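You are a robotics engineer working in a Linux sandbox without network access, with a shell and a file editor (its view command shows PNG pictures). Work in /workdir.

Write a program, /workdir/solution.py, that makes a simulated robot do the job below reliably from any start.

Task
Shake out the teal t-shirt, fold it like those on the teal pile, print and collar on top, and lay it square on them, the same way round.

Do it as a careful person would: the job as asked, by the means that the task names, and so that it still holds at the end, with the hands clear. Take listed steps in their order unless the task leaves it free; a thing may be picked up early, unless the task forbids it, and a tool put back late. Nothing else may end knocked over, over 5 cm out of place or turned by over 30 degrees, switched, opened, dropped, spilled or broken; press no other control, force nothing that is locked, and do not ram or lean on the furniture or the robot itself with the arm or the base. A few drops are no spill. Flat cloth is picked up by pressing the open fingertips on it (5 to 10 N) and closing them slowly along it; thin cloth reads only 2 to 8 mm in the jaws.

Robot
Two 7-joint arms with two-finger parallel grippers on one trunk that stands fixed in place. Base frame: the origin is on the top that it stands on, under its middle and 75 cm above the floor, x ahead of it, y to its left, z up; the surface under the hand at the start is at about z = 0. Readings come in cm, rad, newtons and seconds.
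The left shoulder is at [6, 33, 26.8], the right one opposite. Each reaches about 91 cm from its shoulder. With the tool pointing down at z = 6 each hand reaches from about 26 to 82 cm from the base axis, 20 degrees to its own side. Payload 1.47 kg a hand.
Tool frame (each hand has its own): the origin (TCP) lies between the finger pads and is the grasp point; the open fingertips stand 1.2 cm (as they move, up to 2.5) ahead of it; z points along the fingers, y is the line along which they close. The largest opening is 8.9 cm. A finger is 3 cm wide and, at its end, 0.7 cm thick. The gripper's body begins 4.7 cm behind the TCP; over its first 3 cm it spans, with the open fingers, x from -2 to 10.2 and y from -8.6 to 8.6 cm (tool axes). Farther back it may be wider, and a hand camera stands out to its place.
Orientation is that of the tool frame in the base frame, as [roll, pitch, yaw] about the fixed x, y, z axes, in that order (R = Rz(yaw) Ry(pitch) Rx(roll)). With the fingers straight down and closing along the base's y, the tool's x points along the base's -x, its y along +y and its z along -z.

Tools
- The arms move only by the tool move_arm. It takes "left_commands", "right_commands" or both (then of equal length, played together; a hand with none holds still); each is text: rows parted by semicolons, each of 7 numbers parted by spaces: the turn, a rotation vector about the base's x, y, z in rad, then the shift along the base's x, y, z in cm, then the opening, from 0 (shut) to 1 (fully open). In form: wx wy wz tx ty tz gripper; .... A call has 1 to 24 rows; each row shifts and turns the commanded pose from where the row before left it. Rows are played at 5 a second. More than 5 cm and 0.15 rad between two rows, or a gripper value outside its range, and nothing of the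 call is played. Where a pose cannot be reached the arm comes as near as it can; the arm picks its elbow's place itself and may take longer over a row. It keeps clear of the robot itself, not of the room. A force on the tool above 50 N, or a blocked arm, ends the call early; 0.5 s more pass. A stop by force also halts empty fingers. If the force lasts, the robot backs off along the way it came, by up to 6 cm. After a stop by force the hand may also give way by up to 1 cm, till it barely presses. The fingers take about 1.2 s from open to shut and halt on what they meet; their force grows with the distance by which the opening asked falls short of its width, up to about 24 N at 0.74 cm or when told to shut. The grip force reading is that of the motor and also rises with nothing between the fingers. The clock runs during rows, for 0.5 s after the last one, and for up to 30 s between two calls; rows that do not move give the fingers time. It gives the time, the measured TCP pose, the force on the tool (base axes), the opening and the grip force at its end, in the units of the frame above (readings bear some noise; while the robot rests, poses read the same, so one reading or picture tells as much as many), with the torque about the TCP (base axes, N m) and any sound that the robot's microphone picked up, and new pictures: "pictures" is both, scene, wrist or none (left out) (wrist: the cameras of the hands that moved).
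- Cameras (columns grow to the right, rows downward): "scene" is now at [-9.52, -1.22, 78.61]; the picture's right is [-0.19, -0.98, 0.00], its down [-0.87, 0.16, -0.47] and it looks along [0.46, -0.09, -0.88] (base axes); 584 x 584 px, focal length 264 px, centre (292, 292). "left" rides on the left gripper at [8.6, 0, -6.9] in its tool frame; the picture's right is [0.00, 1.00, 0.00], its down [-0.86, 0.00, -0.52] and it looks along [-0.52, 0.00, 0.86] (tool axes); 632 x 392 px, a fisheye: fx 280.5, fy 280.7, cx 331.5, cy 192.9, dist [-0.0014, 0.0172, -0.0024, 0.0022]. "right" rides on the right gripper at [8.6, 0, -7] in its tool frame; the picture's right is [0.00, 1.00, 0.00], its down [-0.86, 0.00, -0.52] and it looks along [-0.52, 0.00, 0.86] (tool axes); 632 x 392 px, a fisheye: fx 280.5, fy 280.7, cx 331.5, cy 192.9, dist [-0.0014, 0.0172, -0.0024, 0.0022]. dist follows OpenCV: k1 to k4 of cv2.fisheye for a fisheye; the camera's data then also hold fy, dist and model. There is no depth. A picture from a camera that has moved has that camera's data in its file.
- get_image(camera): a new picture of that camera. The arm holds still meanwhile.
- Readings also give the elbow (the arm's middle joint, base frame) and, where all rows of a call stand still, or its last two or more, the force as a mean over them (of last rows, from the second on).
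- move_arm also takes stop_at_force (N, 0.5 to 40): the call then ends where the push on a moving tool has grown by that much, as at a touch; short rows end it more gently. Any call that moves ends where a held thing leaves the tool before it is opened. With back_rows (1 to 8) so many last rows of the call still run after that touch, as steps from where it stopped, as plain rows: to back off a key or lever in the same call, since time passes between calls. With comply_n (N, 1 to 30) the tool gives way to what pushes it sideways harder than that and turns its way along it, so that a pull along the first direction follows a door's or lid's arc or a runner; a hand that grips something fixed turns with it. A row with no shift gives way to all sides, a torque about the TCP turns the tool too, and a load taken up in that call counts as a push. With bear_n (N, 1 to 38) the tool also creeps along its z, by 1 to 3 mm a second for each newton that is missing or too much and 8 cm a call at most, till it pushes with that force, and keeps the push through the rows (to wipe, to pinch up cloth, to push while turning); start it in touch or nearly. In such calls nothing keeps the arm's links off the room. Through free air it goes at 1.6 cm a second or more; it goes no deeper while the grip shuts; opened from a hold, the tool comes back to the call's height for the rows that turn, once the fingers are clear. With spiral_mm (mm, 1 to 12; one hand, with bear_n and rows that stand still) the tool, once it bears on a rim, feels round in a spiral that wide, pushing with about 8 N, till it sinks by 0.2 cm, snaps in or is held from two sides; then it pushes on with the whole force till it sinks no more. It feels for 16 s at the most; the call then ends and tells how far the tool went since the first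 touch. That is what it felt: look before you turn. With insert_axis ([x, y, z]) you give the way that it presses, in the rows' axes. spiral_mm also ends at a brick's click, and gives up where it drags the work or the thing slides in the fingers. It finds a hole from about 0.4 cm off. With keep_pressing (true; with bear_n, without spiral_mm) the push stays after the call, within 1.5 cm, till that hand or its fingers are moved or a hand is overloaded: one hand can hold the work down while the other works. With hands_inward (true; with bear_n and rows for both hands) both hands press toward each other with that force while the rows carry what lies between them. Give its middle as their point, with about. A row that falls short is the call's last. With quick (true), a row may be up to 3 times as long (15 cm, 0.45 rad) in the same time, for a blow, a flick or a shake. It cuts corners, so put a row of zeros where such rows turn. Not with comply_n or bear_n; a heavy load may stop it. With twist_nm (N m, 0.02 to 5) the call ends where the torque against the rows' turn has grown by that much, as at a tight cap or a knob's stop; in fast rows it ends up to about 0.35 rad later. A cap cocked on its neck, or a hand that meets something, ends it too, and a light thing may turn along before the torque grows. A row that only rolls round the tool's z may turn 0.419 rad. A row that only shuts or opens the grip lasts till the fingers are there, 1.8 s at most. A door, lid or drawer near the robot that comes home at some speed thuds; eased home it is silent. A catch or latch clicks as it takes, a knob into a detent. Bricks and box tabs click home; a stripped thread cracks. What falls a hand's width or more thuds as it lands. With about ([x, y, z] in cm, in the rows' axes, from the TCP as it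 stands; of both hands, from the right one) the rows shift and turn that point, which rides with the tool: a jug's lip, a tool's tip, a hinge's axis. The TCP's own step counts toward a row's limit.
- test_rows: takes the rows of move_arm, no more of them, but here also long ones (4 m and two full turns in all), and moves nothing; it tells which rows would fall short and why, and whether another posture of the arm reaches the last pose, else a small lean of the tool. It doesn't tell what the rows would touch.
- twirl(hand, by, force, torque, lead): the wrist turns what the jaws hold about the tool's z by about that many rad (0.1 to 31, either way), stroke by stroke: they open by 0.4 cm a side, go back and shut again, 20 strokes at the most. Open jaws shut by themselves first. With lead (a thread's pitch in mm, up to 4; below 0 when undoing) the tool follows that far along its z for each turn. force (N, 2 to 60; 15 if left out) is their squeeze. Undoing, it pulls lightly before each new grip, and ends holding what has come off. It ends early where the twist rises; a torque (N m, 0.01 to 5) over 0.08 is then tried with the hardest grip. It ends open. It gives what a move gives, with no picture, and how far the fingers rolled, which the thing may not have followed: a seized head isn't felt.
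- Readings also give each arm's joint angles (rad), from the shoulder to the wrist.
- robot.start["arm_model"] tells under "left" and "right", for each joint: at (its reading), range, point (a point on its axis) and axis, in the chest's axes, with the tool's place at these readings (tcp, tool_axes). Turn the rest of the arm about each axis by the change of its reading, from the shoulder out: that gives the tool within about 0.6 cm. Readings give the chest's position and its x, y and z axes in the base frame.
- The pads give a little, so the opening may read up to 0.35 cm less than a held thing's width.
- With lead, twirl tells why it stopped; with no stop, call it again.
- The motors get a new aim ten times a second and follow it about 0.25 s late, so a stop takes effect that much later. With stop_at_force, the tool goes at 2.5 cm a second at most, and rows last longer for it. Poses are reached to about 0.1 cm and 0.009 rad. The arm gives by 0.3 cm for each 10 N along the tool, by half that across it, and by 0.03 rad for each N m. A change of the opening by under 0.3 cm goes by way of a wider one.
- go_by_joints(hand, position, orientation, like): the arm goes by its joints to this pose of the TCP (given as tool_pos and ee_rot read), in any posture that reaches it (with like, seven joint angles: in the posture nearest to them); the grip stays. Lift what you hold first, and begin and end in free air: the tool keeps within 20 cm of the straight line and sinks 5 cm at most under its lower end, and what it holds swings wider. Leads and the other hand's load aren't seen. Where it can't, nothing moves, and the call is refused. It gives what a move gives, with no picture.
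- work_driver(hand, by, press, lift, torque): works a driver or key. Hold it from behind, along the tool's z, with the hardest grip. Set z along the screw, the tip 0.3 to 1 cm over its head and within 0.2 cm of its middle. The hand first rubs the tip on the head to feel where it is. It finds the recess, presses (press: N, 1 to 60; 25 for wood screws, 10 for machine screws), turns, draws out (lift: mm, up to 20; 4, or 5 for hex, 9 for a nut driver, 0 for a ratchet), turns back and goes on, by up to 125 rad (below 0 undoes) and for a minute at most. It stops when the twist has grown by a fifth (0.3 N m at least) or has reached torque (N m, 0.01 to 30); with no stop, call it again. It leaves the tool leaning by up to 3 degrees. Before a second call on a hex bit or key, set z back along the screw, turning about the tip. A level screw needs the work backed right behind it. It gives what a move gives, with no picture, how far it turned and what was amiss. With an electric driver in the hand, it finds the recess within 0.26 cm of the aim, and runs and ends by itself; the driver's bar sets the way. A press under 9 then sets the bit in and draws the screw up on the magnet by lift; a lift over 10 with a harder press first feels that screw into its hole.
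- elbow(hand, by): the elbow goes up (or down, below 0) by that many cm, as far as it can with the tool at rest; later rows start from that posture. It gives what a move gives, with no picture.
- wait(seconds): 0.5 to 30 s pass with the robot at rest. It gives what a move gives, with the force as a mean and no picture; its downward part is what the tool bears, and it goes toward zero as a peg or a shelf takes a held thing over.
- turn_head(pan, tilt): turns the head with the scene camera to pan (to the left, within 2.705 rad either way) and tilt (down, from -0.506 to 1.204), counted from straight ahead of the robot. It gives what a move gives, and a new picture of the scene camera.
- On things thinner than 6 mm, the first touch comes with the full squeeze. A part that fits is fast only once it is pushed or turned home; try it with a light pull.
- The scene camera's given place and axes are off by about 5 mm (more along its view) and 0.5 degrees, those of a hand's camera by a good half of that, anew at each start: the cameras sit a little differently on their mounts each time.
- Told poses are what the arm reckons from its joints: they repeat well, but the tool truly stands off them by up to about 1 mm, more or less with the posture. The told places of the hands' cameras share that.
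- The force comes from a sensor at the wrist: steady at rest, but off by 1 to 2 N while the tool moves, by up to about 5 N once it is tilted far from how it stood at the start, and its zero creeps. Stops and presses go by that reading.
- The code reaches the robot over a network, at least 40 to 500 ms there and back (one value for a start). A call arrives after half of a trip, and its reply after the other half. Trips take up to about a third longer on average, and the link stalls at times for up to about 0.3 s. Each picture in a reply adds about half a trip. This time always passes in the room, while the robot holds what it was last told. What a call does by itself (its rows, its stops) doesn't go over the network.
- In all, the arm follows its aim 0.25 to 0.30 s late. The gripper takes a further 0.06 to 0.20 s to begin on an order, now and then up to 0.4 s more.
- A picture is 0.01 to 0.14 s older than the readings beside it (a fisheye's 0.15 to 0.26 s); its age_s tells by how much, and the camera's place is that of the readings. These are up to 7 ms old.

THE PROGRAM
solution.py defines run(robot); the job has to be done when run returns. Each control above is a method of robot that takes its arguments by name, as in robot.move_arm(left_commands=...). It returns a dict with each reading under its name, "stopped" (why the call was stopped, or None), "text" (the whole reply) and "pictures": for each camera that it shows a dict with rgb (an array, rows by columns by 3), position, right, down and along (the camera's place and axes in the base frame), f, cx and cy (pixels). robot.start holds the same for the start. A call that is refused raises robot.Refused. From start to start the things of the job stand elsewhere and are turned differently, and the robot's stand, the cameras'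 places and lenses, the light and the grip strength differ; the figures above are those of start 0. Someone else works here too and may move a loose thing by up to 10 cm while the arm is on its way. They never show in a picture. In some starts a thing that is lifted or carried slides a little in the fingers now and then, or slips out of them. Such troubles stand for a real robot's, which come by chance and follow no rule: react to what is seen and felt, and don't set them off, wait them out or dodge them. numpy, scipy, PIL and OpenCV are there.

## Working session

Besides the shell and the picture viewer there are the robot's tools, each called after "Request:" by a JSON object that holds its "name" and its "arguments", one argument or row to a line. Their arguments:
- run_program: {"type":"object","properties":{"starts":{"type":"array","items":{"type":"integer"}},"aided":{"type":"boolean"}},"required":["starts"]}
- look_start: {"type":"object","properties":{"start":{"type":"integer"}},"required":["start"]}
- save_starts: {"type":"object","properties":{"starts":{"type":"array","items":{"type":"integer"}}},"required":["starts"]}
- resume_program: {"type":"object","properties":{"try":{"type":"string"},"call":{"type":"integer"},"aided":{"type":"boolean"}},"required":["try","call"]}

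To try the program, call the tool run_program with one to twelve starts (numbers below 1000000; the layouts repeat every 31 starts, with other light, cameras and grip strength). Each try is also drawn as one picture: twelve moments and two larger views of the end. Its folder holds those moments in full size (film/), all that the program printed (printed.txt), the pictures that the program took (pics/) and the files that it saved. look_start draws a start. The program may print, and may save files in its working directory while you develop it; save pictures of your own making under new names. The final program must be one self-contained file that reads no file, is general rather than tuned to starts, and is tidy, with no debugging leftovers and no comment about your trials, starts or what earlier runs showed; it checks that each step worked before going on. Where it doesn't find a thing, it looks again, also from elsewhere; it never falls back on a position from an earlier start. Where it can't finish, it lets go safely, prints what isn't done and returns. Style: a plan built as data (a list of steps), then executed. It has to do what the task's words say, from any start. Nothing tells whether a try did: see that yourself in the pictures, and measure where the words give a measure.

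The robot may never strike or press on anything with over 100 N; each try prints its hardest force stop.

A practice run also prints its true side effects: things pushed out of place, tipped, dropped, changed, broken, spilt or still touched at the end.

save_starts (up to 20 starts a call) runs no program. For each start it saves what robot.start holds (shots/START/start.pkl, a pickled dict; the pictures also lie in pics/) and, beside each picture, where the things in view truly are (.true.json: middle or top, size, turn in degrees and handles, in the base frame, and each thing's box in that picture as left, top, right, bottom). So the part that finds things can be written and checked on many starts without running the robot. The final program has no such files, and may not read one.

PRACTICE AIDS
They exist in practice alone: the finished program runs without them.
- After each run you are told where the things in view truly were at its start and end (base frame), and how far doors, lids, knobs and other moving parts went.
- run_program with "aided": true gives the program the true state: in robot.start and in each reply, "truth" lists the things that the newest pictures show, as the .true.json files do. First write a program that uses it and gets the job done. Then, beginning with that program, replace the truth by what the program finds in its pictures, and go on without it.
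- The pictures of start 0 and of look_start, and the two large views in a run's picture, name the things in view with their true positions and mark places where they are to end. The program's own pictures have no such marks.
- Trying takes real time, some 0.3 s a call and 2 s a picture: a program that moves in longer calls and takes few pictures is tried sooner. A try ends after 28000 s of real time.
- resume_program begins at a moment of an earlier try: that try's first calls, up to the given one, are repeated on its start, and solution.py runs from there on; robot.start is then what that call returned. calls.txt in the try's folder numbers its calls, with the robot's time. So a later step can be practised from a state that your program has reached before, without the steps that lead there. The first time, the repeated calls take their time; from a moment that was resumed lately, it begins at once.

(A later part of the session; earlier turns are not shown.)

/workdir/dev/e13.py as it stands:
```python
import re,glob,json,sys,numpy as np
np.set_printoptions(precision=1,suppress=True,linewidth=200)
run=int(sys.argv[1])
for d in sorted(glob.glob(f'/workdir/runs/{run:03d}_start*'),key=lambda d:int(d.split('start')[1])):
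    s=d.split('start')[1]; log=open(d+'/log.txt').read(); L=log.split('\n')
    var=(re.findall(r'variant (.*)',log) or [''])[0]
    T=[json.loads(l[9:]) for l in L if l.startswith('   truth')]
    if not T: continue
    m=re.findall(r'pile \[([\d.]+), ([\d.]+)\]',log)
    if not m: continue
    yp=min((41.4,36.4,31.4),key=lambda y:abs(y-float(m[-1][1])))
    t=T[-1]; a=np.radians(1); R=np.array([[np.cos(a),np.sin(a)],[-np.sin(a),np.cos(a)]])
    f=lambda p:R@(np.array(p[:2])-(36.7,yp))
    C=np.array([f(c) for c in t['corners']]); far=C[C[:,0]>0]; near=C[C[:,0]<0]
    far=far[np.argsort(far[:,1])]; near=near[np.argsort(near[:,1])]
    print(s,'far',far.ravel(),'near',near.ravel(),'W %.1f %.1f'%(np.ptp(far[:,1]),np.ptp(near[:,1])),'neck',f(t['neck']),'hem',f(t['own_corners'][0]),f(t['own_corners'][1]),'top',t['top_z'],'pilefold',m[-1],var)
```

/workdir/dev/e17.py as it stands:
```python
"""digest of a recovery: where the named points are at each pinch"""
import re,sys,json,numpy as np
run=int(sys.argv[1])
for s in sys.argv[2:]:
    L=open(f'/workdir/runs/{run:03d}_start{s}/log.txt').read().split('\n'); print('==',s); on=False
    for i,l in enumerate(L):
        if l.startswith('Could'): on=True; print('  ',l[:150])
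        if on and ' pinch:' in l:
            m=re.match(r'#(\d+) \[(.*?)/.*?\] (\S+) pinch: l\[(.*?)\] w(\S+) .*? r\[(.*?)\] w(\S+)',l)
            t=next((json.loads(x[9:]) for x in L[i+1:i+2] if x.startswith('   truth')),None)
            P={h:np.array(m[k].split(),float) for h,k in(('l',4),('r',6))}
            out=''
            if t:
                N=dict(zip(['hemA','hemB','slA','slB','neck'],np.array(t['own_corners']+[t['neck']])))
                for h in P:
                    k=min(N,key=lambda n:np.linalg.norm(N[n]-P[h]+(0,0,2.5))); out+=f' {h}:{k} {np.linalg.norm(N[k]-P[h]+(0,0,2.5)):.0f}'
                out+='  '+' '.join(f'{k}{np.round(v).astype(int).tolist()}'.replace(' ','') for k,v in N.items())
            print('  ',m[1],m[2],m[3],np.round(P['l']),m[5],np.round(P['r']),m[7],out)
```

Request:
{"name": "run_program", "arguments": {
  "starts": [105,106,107,108,111,113,114,115,116,117,118,119],
  "aided": true
}}

```text
start 105: the program ran to its end; ended at 230 s after 120 calls; force stops 0; side effects: studio tee is still touched; picture: runs/024_start105/film.png
truly, at the start (base frame, cm): teal t-shirt middle [27.6, -1.9, 2.1], its own corners (two of the hem, then the upper outer ends) [[20.0, 1.2, 0.2], [31.2, 21.4, 0.2], [48.7, -13.8, 1.8], [11.4, 6.2, 0.3]], the middle of its top edge [25.0, -23.4, 0.2], 40% lying open; folded teal t-shirt middle [36.7, 41.4, 2.9], turned 91.0 degrees; folded teal t-shirt middle [34.9, 40.9, 0.9], turned 89.0 degrees
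truly, at the end (base frame, cm): teal t-shirt middle [45.2, 0.7, 7.9], its own corners (two of the hem, then the upper outer ends) [[44.3, 15.7, 37.3], [50.9, 15.4, 0.2], [47.7, -25.2, 1.7], [35.9, 3.0, 0.1]], the middle of its top edge [41.8, -12.0, 0.2], 19% lying open; circuit card middle [26.9, -51.5, 4.0], turned 90.0 degrees; rubber damper middle [24.0, -60.0, 0.5], turned 90.0 degrees; microphone capsule middle [19.8, -51.5, 3.4], turned 90.0 degrees; pop screen middle [9.5, -51.5, 10.3], turned 90.0 degrees

start 106: the program ran to its end; ended at 199 s after 90 calls; force stops 0; side effects: none; picture: runs/024_start106/film.png
truly, at the start (base frame, cm): teal t-shirt middle [34.0, -0.6, 2.1], its own corners (two of the hem, then the upper outer ends) [[26.4, 2.7, 0.2], [38.3, 22.5, 0.2], [54.7, -13.2, 1.8], [18.0, 8.0, 0.3]], the middle of its top edge [30.7, -22.0, 0.2], 40% lying open; folded teal t-shirt middle [36.7, 41.4, 2.9], turned 91.0 degrees; folded teal t-shirt middle [34.9, 40.9, 0.9], turned 89.0 degrees
truly, at the end (base frame, cm): teal t-shirt middle [37.9, -23.3, 2.0], its own corners (two of the hem, then the upper outer ends) [[18.7, 0.6, 0.7], [53.7, -0.9, 0.2], [38.1, -26.4, 1.3], [48.5, -33.0, 0.5]], the middle of its top edge [45.1, -34.3, 5.1], 35% lying open; folded teal t-shirt middle [36.7, 41.4, 2.9], turned 91.0 degrees; folded teal t-shirt middle [34.9, 40.9, 0.9], turned 89.0 degrees; circuit card middle [26.9, -51.5, 4.0], turned 90.0 degrees; microphone capsule middle [19.8, -51.5, 3.4], turned 90.0 degrees; pop screen middle [9.5, -51.5, 10.3], turned 90.0 degrees

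start 107: the program ran to its end; ended at 242 s after 114 calls; force stops 0; side effects: none; picture: runs/024_start107/film.png
truly, at the start (base frame, cm): teal t-shirt middle [29.4, -1.7, 2.1], its own corners (two of the hem, then the upper outer ends) [[21.9, 1.7, 0.2], [33.9, 21.4, 0.2], [50.0, -14.5, 1.8], [13.5, 7.1, 0.3]], the middle of its top edge [25.9, -23.1, 0.2], 40% lying open; folded teal t-shirt middle [36.7, 41.4, 2.9], turned 91.0 degrees; folded teal t-shirt middle [34.9, 40.9, 0.9], turned 89.0 degrees; circuit card middle [26.9, -51.5, 4.0], turned 90.0 degrees
truly, at the end (base frame, cm): teal t-shirt middle [34.8, -8.1, 0.3], its own corners (two of the hem, then the upper outer ends) [[61.7, 19.1, -3.5], [63.4, -26.9, -7.0], [20.1, -42.3, 1.8], [19.9, 23.9, 1.0]], the middle of its top edge [35.8, -10.1, 1.0], 62% lying open; circuit card middle [26.9, -51.5, 4.0], turned 90.0 degrees; microphone capsule middle [19.8, -51.5, 3.4], turned 90.0 degrees; parts rack middle [17.0, -51.5, 2.2], turned 90.0 degrees; pop screen middle [9.5, -51.5, 10.3], turned 90.0 degrees; rubber damper middle [24.0, -60.0, 0.5], turned 90.0 degrees; folded teal t-shirt middle [36.7, 41.4, 2.9], turned 91.0 degrees; folded teal t-shirt middle [34.9, 40.9, 0.9], turned 89.0 degrees; capsule deck middle [9.5, -60.0, 1.8], turned 90.0 degrees

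start 108: the program ran to its end; ended at 196 s after 94 calls; force stops 0; side effects: none; picture: runs/024_start108/film.png
truly, at the start (base frame, cm): teal t-shirt middle [28.6, -2.1, 2.1], its own corners (two of the hem, then the upper outer ends) [[20.9, 0.9, 0.2], [31.8, 21.2, 0.2], [49.9, -13.7, 1.8], [12.2, 5.7, 0.3]], the middle of its top edge [26.4, -23.7, 0.2], 40% lying open; folded teal t-shirt middle [36.7, 41.4, 2.9], turned 91.0 degrees; folded teal t-shirt middle [34.9, 40.9, 0.9], turned 89.0 degrees; circuit card middle [26.9, -51.5, 4.0], turned 90.0 degrees; microphone capsule middle [19.8, -51.5, 3.4], turned 90.0 degrees
truly, at the end (base frame, cm): teal t-shirt middle [39.3, -28.2, 1.4], its own corners (two of the hem, then the upper outer ends) [[14.2, 0.1, 0.5], [54.3, -17.4, 1.0], [55.1, -44.9, 0.1], [53.6, -10.1, 0.5]], the middle of its top edge [54.0, -44.4, 0.3], 41% lying open; folded teal t-shirt middle [36.7, 41.4, 2.9], turned 91.0 degrees; folded teal t-shirt middle [34.9, 40.9, 0.9], turned 89.0 degrees; circuit card middle [26.9, -51.5, 4.0], turned 90.0 degrees; pop screen middle [9.5, -51.5, 10.3], turned 90.0 degrees

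start 111: the program ran to its end; ended at 243 s after 111 calls; force stops 0; side effects: studio tee is still touched; picture: runs/024_start111/film.png
truly, at the start (base frame, cm): teal t-shirt middle [28.8, -7.4, 2.1], its own corners (two of the hem, then the upper outer ends) [[21.5, -3.5, 0.2], [34.9, 15.4, 0.2], [48.5, -21.5, 1.8], [13.5, 2.4, 0.3]], the middle of its top edge [23.9, -28.5, 0.2], 40% lying open; folded teal t-shirt middle [36.7, 36.4, 2.9], turned 91.0 degrees; folded teal t-shirt middle [34.9, 35.9, 0.9], turned 89.0 degrees; circuit card middle [26.9, -56.5, 4.0], turned 90.0 degrees
truly, at the end (base frame, cm): teal t-shirt middle [25.2, -11.8, 1.0], its own corners (two of the hem, then the upper outer ends) [[28.0, -35.6, 0.6], [42.1, -4.2, 0.2], [42.5, 12.7, 0.1], [40.2, -20.0, 0.8]], the middle of its top edge [20.5, 11.3, 0.5], 37% lying open; circuit card middle [26.9, -56.5, 4.0], turned 90.0 degrees; microphone capsule middle [19.8, -56.5, 3.4], turned 90.0 degrees; parts rack middle [17.0, -56.5, 2.2], turned 90.0 degrees; pop screen middle [9.5, -56.5, 10.3], turned 90.0 degrees; capsule deck middle [9.5, -65.0, 1.8], turned 90.0 degrees; folded teal t-shirt middle [34.9, 35.9, 0.9], turned 89.0 degrees; folded teal t-shirt middle [36.7, 36.4, 2.9], turned 91.0 degrees; microphone chassis on its stand middle [17.0, -78.0, 5.6], turned 90.0 degrees

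start 113: the program ran to its end; ended at 221 s after 106 calls; force stops 0; side effects: none; picture: runs/024_start113/film.png
truly, at the start (base frame, cm): teal t-shirt middle [31.3, -1.1, 2.1], its own corners (two of the hem, then the upper outer ends) [[23.8, 2.4, 0.2], [36.0, 22.0, 0.2], [51.8, -14.0, 1.8], [15.4, 7.7, 0.3]], the middle of its top edge [27.7, -22.5, 0.2], 40% lying open; folded teal t-shirt middle [36.6, 41.4, 2.9], turned 91.0 degrees; folded teal t-shirt middle [34.9, 40.9, 0.9], turned 89.0 degrees
truly, at the end (base frame, cm): teal t-shirt middle [38.2, 41.6, 5.2], its own corners (two of the hem, then the upper outer ends) [[22.7, 33.6, 4.1], [24.0, 45.5, 4.8], [28.8, 39.6, 5.0], [29.2, 47.2, 6.6]], the middle of its top edge [20.7, 41.0, 4.2], 28% lying open; folded teal t-shirt middle [36.7, 41.4, 2.9], turned 91.0 degrees; folded teal t-shirt middle [34.9, 40.9, 0.9], turned 89.0 degrees

start 114: the program ran to its end; ended at 221 s after 108 calls; force stops 0; side effects: studio tee is still touched; picture: runs/024_start114/film.png
truly, at the start (base frame, cm): teal t-shirt middle [27.7, -8.9, 2.1], its own corners (two of the hem, then the upper outer ends) [[19.8, -6.4, 0.2], [29.3, 14.6, 0.2], [49.8, -18.9, 1.8], [10.8, -2.2, 0.3]], the middle of its top edge [27.0, -30.5, 0.2], 40% lying open; folded teal t-shirt middle [36.7, 36.4, 2.9], turned 91.0 degrees; folded teal t-shirt middle [34.9, 35.9, 0.9], turned 89.0 degrees
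truly, at the end (base frame, cm): teal t-shirt middle [44.0, -10.8, 9.9], its own corners (two of the hem, then the upper outer ends) [[43.0, -30.1, 33.3], [48.0, -19.0, 5.9], [44.0, 12.3, 0.9], [52.1, -6.4, 0.4]], the middle of its top edge [47.5, -9.2, 0.5], 16% lying open; folded teal t-shirt middle [36.7, 36.4, 2.9], turned 91.0 degrees; folded teal t-shirt middle [34.9, 35.9, 0.9], turned 89.0 degrees

start 115: the program ran to its end; ended at 271 s after 113 calls; force stops 0; side effects: none; picture: runs/024_start115/film.png
truly, at the start (base frame, cm): teal t-shirt middle [28.7, -3.6, 2.1], its own corners (two of the hem, then the upper outer ends) [[21.5, 0.4, 0.2], [34.9, 19.1, 0.2], [48.3, -17.8, 1.8], [13.5, 6.3, 0.3]], the middle of its top edge [23.7, -24.6, 0.2], 40% lying open; folded teal t-shirt middle [36.7, 41.4, 2.9], turned 91.0 degrees; folded teal t-shirt middle [34.9, 40.9, 0.9], turned 89.0 degrees
truly, at the end (base frame, cm): teal t-shirt middle [28.1, -15.3, 1.4], its own corners (two of the hem, then the upper outer ends) [[49.6, -31.5, 0.2], [57.7, -1.6, 0.7], [14.3, 11.1, 0.1], [22.1, -40.9, 1.1]], the middle of its top edge [29.0, -14.5, 1.0], 48% lying open; folded teal t-shirt middle [36.7, 41.4, 2.9], turned 91.0 degrees; folded teal t-shirt middle [34.9, 40.9, 0.9], turned 89.0 degrees; circuit card middle [26.9, -51.5, 4.0], turned 90.0 degrees

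start 116: the program ran to its end; ended at 117 s after 54 calls; force stops 0; side effects: none; picture: runs/024_start116/film.png
truly, at the start (base frame, cm): teal t-shirt middle [27.9, -1.5, 2.1], its own corners (two of the hem, then the upper outer ends) [[20.3, 1.6, 0.2], [31.4, 21.8, 0.2], [49.1, -13.3, 1.8], [11.6, 6.5, 0.3]], the middle of its top edge [25.4, -23.0, 0.2], 40% lying open; folded teal t-shirt middle [36.7, 41.4, 2.9], turned 91.0 degrees; folded teal t-shirt middle [34.9, 40.9, 0.9], turned 89.0 degrees; circuit card middle [26.9, -51.5, 4.0], turned 90.0 degrees
truly, at the end (base frame, cm): teal t-shirt middle [38.3, 41.1, 5.3], its own corners (two of the hem, then the upper outer ends) [[24.6, 33.5, 5.5], [24.3, 46.2, 5.3], [29.4, 39.4, 4.6], [30.7, 43.3, 6.0]], the middle of its top edge [21.0, 42.0, 4.1], 28% lying open; folded teal t-shirt middle [36.7, 41.4, 2.9], turned 91.0 degrees; folded teal t-shirt middle [34.9, 40.9, 0.9], turned 89.0 degrees

start 117: the program ran to its end; ended at 125 s after 55 calls; force stops 0; side effects: none; picture: runs/024_start117/film.png
truly, at the start (base frame, cm): teal t-shirt middle [31.0, -4.4, 2.1], its own corners (two of the hem, then the upper outer ends) [[23.1, -2.1, 0.2], [32.1, 19.1, 0.2], [53.2, -14.0, 1.8], [14.0, 1.9, 0.3]], the middle of its top edge [30.7, -26.1, 0.2], 40% lying open; folded teal t-shirt middle [36.7, 41.4, 2.9], turned 91.0 degrees; folded teal t-shirt middle [34.9, 40.9, 0.9], turned 89.0 degrees
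truly, at the end (base frame, cm): teal t-shirt middle [37.4, 41.5, 5.3], its own corners (two of the hem, then the upper outer ends) [[24.2, 34.4, 4.3], [23.8, 45.4, 4.6], [28.3, 39.6, 5.0], [28.4, 48.4, 6.5]], the middle of its top edge [19.5, 41.1, 4.1], 28% lying open; folded teal t-shirt middle [36.7, 41.4, 2.9], turned 91.0 degrees; folded teal t-shirt middle [34.9, 40.9, 0.9], turned 89.0 degrees

start 118: the program ran to its end; ended at 112 s after 55 calls; force stops 0; side effects: none; picture: runs/024_start118/film.png
truly, at the start (base frame, cm): teal t-shirt middle [32.2, -2.2, 2.1], its own corners (two of the hem, then the upper outer ends) [[24.6, 1.1, 0.2], [36.4, 20.9, 0.2], [52.9, -14.7, 1.8], [16.1, 6.3, 0.3]], the middle of its top edge [29.0, -23.7, 0.2], 40% lying open; folded teal t-shirt middle [36.7, 41.4, 2.9], turned 91.0 degrees; folded teal t-shirt middle [34.9, 40.9, 0.9], turned 89.0 degrees
truly, at the end (base frame, cm): teal t-shirt middle [38.3, 41.5, 5.2], its own corners (two of the hem, then the upper outer ends) [[23.4, 35.4, 4.9], [23.2, 46.3, 4.5], [29.4, 40.0, 4.4], [30.7, 49.1, 5.4]], the middle of its top edge [20.9, 41.0, 4.1], 27% lying open; folded teal t-shirt middle [36.7, 41.4, 2.9], turned 91.0 degrees; folded teal t-shirt middle [34.9, 40.9, 0.9], turned 89.0 degrees

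start 119: the program ran to its end; ended at 116 s after 55 calls; force stops 0; side effects: none; picture: runs/024_start119/film.png
truly, at the start (base frame, cm): teal t-shirt middle [27.8, -2.5, 2.1], its own corners (two of the hem, then the upper outer ends) [[20.3, 0.9, 0.2], [32.4, 20.6, 0.2], [48.4, -15.3, 1.8], [11.9, 6.3, 0.3]], the middle of its top edge [24.3, -23.9, 0.2], 40% lying open; folded teal t-shirt middle [36.7, 41.4, 2.9], turned 91.0 degrees; folded teal t-shirt middle [34.9, 40.9, 0.9], turned 89.0 degrees; circuit card middle [26.9, -51.5, 4.0], turned 90.0 degrees
truly, at the end (base frame, cm): teal t-shirt middle [37.9, 42.2, 5.5], its own corners (two of the hem, then the upper outer ends) [[22.9, 35.7, 4.1], [23.6, 47.0, 4.3], [29.2, 37.3, 6.5], [31.4, 49.4, 6.1]], the middle of its top edge [20.3, 40.2, 4.1], 26% lying open; folded teal t-shirt middle [36.7, 41.4, 2.9], turned 91.0 degrees; folded teal t-shirt middle [34.9, 40.9, 0.9], turned 89.0 degrees
```

```bash
cd /workdir/dev; python3 e17.py 24 105 106 107 108 111 113 114 115 | cut -c1-200; python3 e13.py 24 2>&1 | cut -c1-200 | tail; python3 e15.py 24 2>&1 | cut -c1-240
```

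```text
== 105
   Could not spread it: induced.
   20 47.3 take_by_diagonal [40. 10.  3.] 0.76 [ 44. -21.  40.] 0.36  l:hemA 3 r:neck 16  hemA[43,11,0] hemB[47,7,1] slA[47,-22,21] slB[43,-11,0] neck[45,-26,22]
   29 74.2 take_other_corner [54. -5.  3.] 0.52 [ 24. -41.   4.] 0.28  l:slB 4 r:neck 14  hemA[22,19,0] hemB[35,16,0] slA[38,-39,0] slB[58,-5,2] neck[37,-35,0]
   48 108.3 take_by_side [57. 14.  3.] 0.40 [ 44. -28.   3.] 0.40  l:hemA 10 r:slA 21  hemA[62,20,-5] hemB[64,-26,-12] slA[24,-20,0] slB[21,23,1] neck[27,-14,1]
   Could not take it by its far fold line: the collar does not show.
   Could not take it by its far fold line: the collar does not show.
   Could not take the shirt by a shoulder and a hem corner: the collar does not show.
   Could not take the shirt by a shoulder and a hem corner: the collar does not show.
   107 194.2 take_by_end [46. 39. 34.] 8.88 [ 49. -30.   3.] 0.40  l:slB 41 r:neck 9  hemA[22,23,0] hemB[39,-17,2] slA[40,-44,2] slB[54,13,1] neck[55,-23,0]
   115 216.5 take_by_end [38. 10.  3.] 0.44 [ 44. -21.  40.] 0.32  l:hemA 3 r:neck 9  hemA[37,12,0] hemB[46,-6,0] slA[40,-25,16] slB[46,-9,2] neck[47,-23,30]
== 106
   Could not spread it: induced.
   20 55.2 take_by_diagonal [44. 13. 40.] 0.23 [ 40. -19.   3.] 0.79  l:hemB 2 r:slB 1  hemA[34,10,1] hemB[43,15,38] slA[46,-13,4] slB[40,-20,0] neck[46,-21,0]
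   29 84.3 take_other_corner [49. -3.  3.] 0.40 [ 24. -39.   5.] 0.72  l:hemA 4 r:slB 3  hemA[53,-2,1] hemB[20,24,0] slA[38,-25,1] slB[21,-40,2] neck[28,-41,1]
   Could not take the shirt by a shoulder and a hem corner: the collar does not show.
   Could not take the shirt by a shoulder and a hem corner: the collar does not show.
   71 163.3 take_by_end [46. 41. 34.] 8.87 [ 31. -29.   3.] 0.95  l:hemB 47 r:neck 3  hemA[17,10,1] hemB[52,7,0] slA[23,-23,0] slB[20,-38,1] neck[30,-31,1]
   Could not take it by one end: stopped in row 6 (right hand): the arm was blocked (upper arm on something outside); the commanded pose is now the measu
   Could not take it by one end: stopped in row 3 (right hand): the arm was blocked (upper arm on something outside); the commanded pose is now the measu
   Could not take it by one end: stopped in row 3 (right hand): the arm was blocked (upper arm on something outside); the commanded pose is now the measu
   Could not take it by one end: stopped in row 3 (right hand): the arm was blocked (upper arm on something outside); the commanded pose is now the measu
== 107
   Could not fold its sides under: induced.
   31 67.6 take_by_diagonal [44. 13. 40.] 0.32 [ 48. -17.   3.] 0.61  l:hemA 10 r:neck 1  hemA[44,18,28] hemB[45,17,3] slA[38,-17,0] slB[48,-3,0] neck[48,-18,0]
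   40 93.7 take_other_corner [48. 17.  3.] 0.45 [ 24. -40.   5.] 0.51  l:hemB 4 r:neck 2  hemA[28,24,1] hemB[50,20,2] slA[54,-34,1] slB[44,-26,2] neck[22,-41,3]
   Could not take the shirt by a shoulder and a hem corner: the collar does not show.
   Could not take the shirt by a shoulder and a hem corner: the collar does not show.
   81 154.2 take_by_end [46. 40. 34.] 8.88 [ 42. -22.   3.] 0.40  l:hemA 44 r:slB 4  hemA[58,12,0] hemB[17,22,3] slA[48,-23,1] slB[41,-20,3] neck[21,-39,0]
   89 175.4 take_by_end [46. 10.  3.] 0.45 [ 44. -21.  40.] 0.35  l:hemA 4 r:slA 5  hemA[47,14,0] hemB[33,-3,0] slA[45,-25,35] slB[43,-12,0] neck[50,-20,10]
   98 199.9 take_by_diagonal [44. 13. 40.] 0.45 [ 47. -24.   3.] 0.64  l:hemA 4 r:slA 5  hemA[44,17,37] hemB[47,12,2] slA[49,-28,0] slB[53,5,0] neck[43,-9,0]
   107 225.8 take_other_corner [58.  4.  3.] 0.45 [ 24. -40.   4.] 0.45  l:hemB 5 r:slA 5  hemA[16,25,0] hemB[53,1,0] slA[22,-44,2] slB[62,6,-1] neck[51,-30,0]
== 108
   Could not fold its sides under: induced.
   Could not take it by opposite corners: no hand holds it.
   31 55.8 take_by_end [46. 41. 34.] 4.01 [ 53. -31.   4.] 0.85  l:hemA 35 r:neck 4  hemA[51,26,0] hemB[44,23,1] slA[46,-22,1] slB[52,-25,0] neck[50,-34,2]
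   39 76.3 take_by_end [41. -1.  4.] 1.09 [ 44. -21.  40.] 0.75  l:hemB 2 r:neck 6  hemA[46,-2,0] hemB[40,-2,0] slA[51,-24,2] slB[49,-22,25] neck[43,-22,32]
   48 97.8 take_by_diagonal [44. 13. 40.] 0.88 [38. -5.  3.] 1.09  l:hemB 3 r:neck 4  hemA[47,13,32] hemB[44,12,35] slA[47,-6,0] slB[45,-2,3] neck[35,-4,0]
   Could not spread it from these: the cloth has slipped out of the left hand.
   59 126.9 take_by_diagonal [43. -1.  3.] 1.09 [ 44. -21.  40.] 0.82  l:hemA 2 r:neck 5  hemA[45,-1,0] hemB[46,-4,0] slA[49,-25,15] slB[52,-22,21] neck[44,-23,33]
   Could not spread it from these: the cloth has slipped out of the right hand.
   69 152.6 take_by_diagonal [44. 13. 40.] 0.82 [47. -3.  4.] 0.85  l:hemA 6 r:slA 2  hemA[44,14,32] hemB[45,12,31] slA[49,-2,1] slB[51,4,0] neck[41,-6,1]
   Could not spread it from these: the left hand fell short of its aim.
   Could not take it by opposite corners: stopped in row 11 (right hand): the arm was blocked (forearm on something outside); the commanded pose is now t
   Could not take it by one end: stopped in row 2 (right hand): the arm was blocked (forearm on something outside); the commanded pose is now the measure
   Could not take it by one end: stopped in row 2 (right hand): the arm was blocked (forearm on something outside); the commanded pose is now the measure
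   Could not take it by one end: stopped in row 3 (right hand): the arm was blocked (forearm on something outside); the commanded pose is now the measure
   Could not take it by one end: stopped in row 3 (right hand): the arm was blocked (forearm on something outside); the commanded pose is now the measure
== 111
   Could not fold its sides under: induced.
   31 68.1 take_by_diagonal [39.  7.  3.] 0.76 [ 44. -21.  40.] 0.32  l:hemA 3 r:neck 11  hemA[42,7,1] hemB[36,11,1] slA[48,-13,0] slB[48,-18,13] neck[44,-26,28]
   40 95.1 take_other_corner [ 54. -19.   3.] 0.40 [ 24. -45.   5.] 0.28  l:slA 3 r:neck 7  hemA[22,14,1] hemB[19,19,0] slA[57,-18,1] slB[43,-33,1] neck[31,-45,1]
   Could not take the shirt by a shoulder and a hem corner: the collar does not show.
   Could not take the shirt by a shoulder and a hem corner: the collar does not show.
   81 160.2 take_by_end [46. 35. 34.] 8.88 [ 57. -26.   3.] 0.60  l:slA 42 r:hemA 12  hemA[63,-25,-10] hemB[63,12,-9] slA[22,19,1] slB[27,-35,2] neck[23,-8,3]
   89 183.4 take_by_end [47.  3.  3.] 0.60 [ 44. -21.  40.] 0.48  l:slA 4 r:hemA 14  hemA[47,-25,25] hemB[52,-11,0] slA[47,7,1] slB[48,-21,0] neck[38,-6,0]
   98 207.3 take_by_diagonal [44. 13. 40.] 0.52 [53. -6.  3.] 0.72  l:slA 4 r:hemA 9  hemA[45,0,0] hemB[43,15,2] slA[44,17,38] slB[42,0,0] neck[42,13,6]
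   107 230.7 take_other_corner [38.  0.  3.] 0.44 [ 24. -45.   5.] 0.64  l:neck 6 r:hemA 7  hemA[28,-40,1] hemB[53,-19,0] slA[19,19,1] slB[51,-39,1] neck[43,-2,0]
== 113
   Could not take it by its far fold line: induced.
   26 53.4 take_by_side [54. 22.  3.] 0.41 [ 54. -36.   3.] 0.41  l:hemA 5 r:slB 15  hemA[56,26,1] hemB[20,24,1] slA[37,-28,1] slB[62,-28,-9] neck[38,-41,0]
   Could not take it by its far fold line: the print is not on top.
   Could not take it by its far fold line: the print is not on top.
   61 114.2 take_by_side [54. 20.  3.] 0.44 [ 53. -38.   3.] 0.37  l:hemB 4 r:slA 15  hemA[19,24,0] hemB[56,24,1] slA[62,-29,-8] slB[37,-28,1] neck[37,-41,0]
   73 142.7 take_by_fold_line [46. 22.  3.] 0.41 [ 48. -36.   3.] 0.41  l:hemA 9 r:neck 11  hemA[54,27,0] hemB[20,25,1] slA[37,-28,1] slB[62,-28,-10] neck[38,-40,0]
   85 169.6 take_by_half_line [31. -9.  3.] 0.78 [49. -9.  3.] 0.70  l:slB 18 r:slA 19  hemA[44,21,1] hemB[36,20,0] slA[47,-28,0] slB[31,-27,1] neck[40,-40,0]
== 114
   Could not lay it on the pile: induced.
   43 93.5 take_by_end [44. 13. 40.] 0.53 [45.  1.  3.] 0.80  l:slA 26 r:slB 1  hemA[50,6,0] hemB[48,23,7] slA[43,13,11] slB[46,1,0] neck[41,17,3]
   53 119.3 take_by_diagonal [40.  3.  3.] 0.75 [ 44. -21.  40.] 0.68  l:hemB 4 r:slB 2  hemA[53,-6,2] hemB[37,4,0] slA[48,-3,0] slB[46,-21,36] neck[46,-21,7]
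   62 142.8 take_other_corner [ 57. -10.   3.] 0.53 [ 24. -44.   5.] 0.47  l:slA 4 r:slB 2  hemA[41,-3,2] hemB[19,14,2] slA[60,-8,1] slB[22,-44,1] neck[47,-37,0]
   Could not take the shirt by a shoulder and a hem corner: the collar does not show.
   Could not take the shirt by a shoulder and a hem corner: the collar does not show.
   103 207.1 take_by_end [46. 36. 34.] 8.88 [ 57. -32.   3.] 0.40  l:slA 47 r:hemA 10  hemA[62,-40,-1] hemB[62,1,-3] slA[17,16,1] slB[26,-41,1] neck[31,-16,1]
== 115
   Could not see that it lies square: induced.
   49 133.1 take_off_pile [44. 61. 40.] 8.88 [29. 33.  8.] 0.26  l:slB 37 r:hemA 6  hemA[24,38,4] hemB[24,50,4] slA[30,40,5] slB[28,48,7] neck[20,43,4]
   57 156.8 take_by_end [48. 10.  3.] 0.49 [ 44. -21.  40.] 0.26  l:hemB 3 r:neck 17  hemA[46,-4,0] hemB[51,11,1] slA[36,-3,2] slB[45,-27,14] neck[42,-20,21]
   66 183.4 take_by_diagonal [44. 13. 40.] 0.43 [ 42. -19.   3.] 1.06  l:hemB 3 r:slB 3  hemA[42,14,6] hemB[45,14,35] slA[49,3,0] slB[44,-22,0] neck[42,-10,0]
   75 209.2 take_other_corner [51. -9.  3.] 0.53 [ 24. -40.   5.] 0.92  l:slA 4 r:slB 4  hemA[46,-2,0] hemB[23,21,1] slA[54,-8,1] slB[21,-43,2] neck[42,-32,1]
   Could not take the shirt by a shoulder and a hem corner: the collar does not show.
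   Could not take the shirt by a shoulder and a hem corner: the collar does not show.
113 far [ 17.8 -11.9  17.1  13.2] near [-15.  -13.1 -15.6  13.8] W 25.1 26.9 neck [-16.   -0.1] hem [-14.1  -7.6] [-12.6   4.3] top 7.4 pilefold ('54.44', '41.99') ([], 'take_by_fold_line')
114 far [  4.5 -66.8  18.  -46.6   9.3 -23.4] near [ -1.9 -34.4] W 43.4 0.0 neck [ 10.  -45.8] hem [  5.1 -66.6] [ 10.3 -55.6] top 39.5 pilefold ('54.45', '36.63') (['right'], 'lay_on_pile')
115 far [ 10.1 -81.   21.4 -37.6] near [-17.  -82.1 -23.7 -27.2] W 43.4 54.9 neck [ -8.7 -55.8] hem [ 11.6 -73.1] [ 20.2 -43.4] top 6.8 pilefold ('54.6', '41.52') ([], 'inspect')
116 far [ 17.1 -13.9  18.1  11.7] near [-13.8 -13.7 -14.9  13.3] W 25.6 26.9 neck [-15.7   0.9] hem [-12.2  -7.7] [-12.3   5. ] top 8.1 pilefold ('54.56', '41.57') None
117 far [ 17.3 -12.2  17.1  12.3] near [-16.1 -13.5 -16.8  13. ] W 24.5 26.5 neck [-17.2   0. ] hem [-12.6  -6.8] [-12.8   4.2] top 7.5 pilefold ('54.64', '42.07') None
118 far [ 17.4 -12.3  18.1  12.4] near [-14.6 -13.6 -15.1  13.2] W 24.7 26.8 neck [-15.8  -0.1] hem [-13.4  -5.8] [-13.4   5.1] top 7.3 pilefold ('54.64', '42.13') None
119 far [ 15.8 -13.1  17.1  11.7] near [-15.3 -13.2 -15.7  12.5] W 24.8 25.7 neck [-16.4  -0.9] hem [-13.9  -5.5] [-13.    5.8] top 7.9 pilefold ('54.49', '41.63') None
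113 ([], 'take_by_fold_line') | L [13.9 13.9 14.3 14.8 14.7 14.2] R [14.1 14.  13.7 13.6 13.8 13.6] max 14.8 14.1 W 28.8 (pile 14.1 13.5) s -18.1 18.3 (-16.8 17.9) neck -0.1 strip [24.9 25.8 25.1] [-11.9  13. ]
Traceback (most recent call last):
  File "/workdir/dev/e15.py", line 29, in <module>
    R.append(([float(x.split('=')[1]) for x in var.split()],[lm,rm,lm+rm,lm+rm-w[1],l[0]+r[0],nk]))
                     ~~~~~~~~~~~~^^^
IndexError: list index out of range
```

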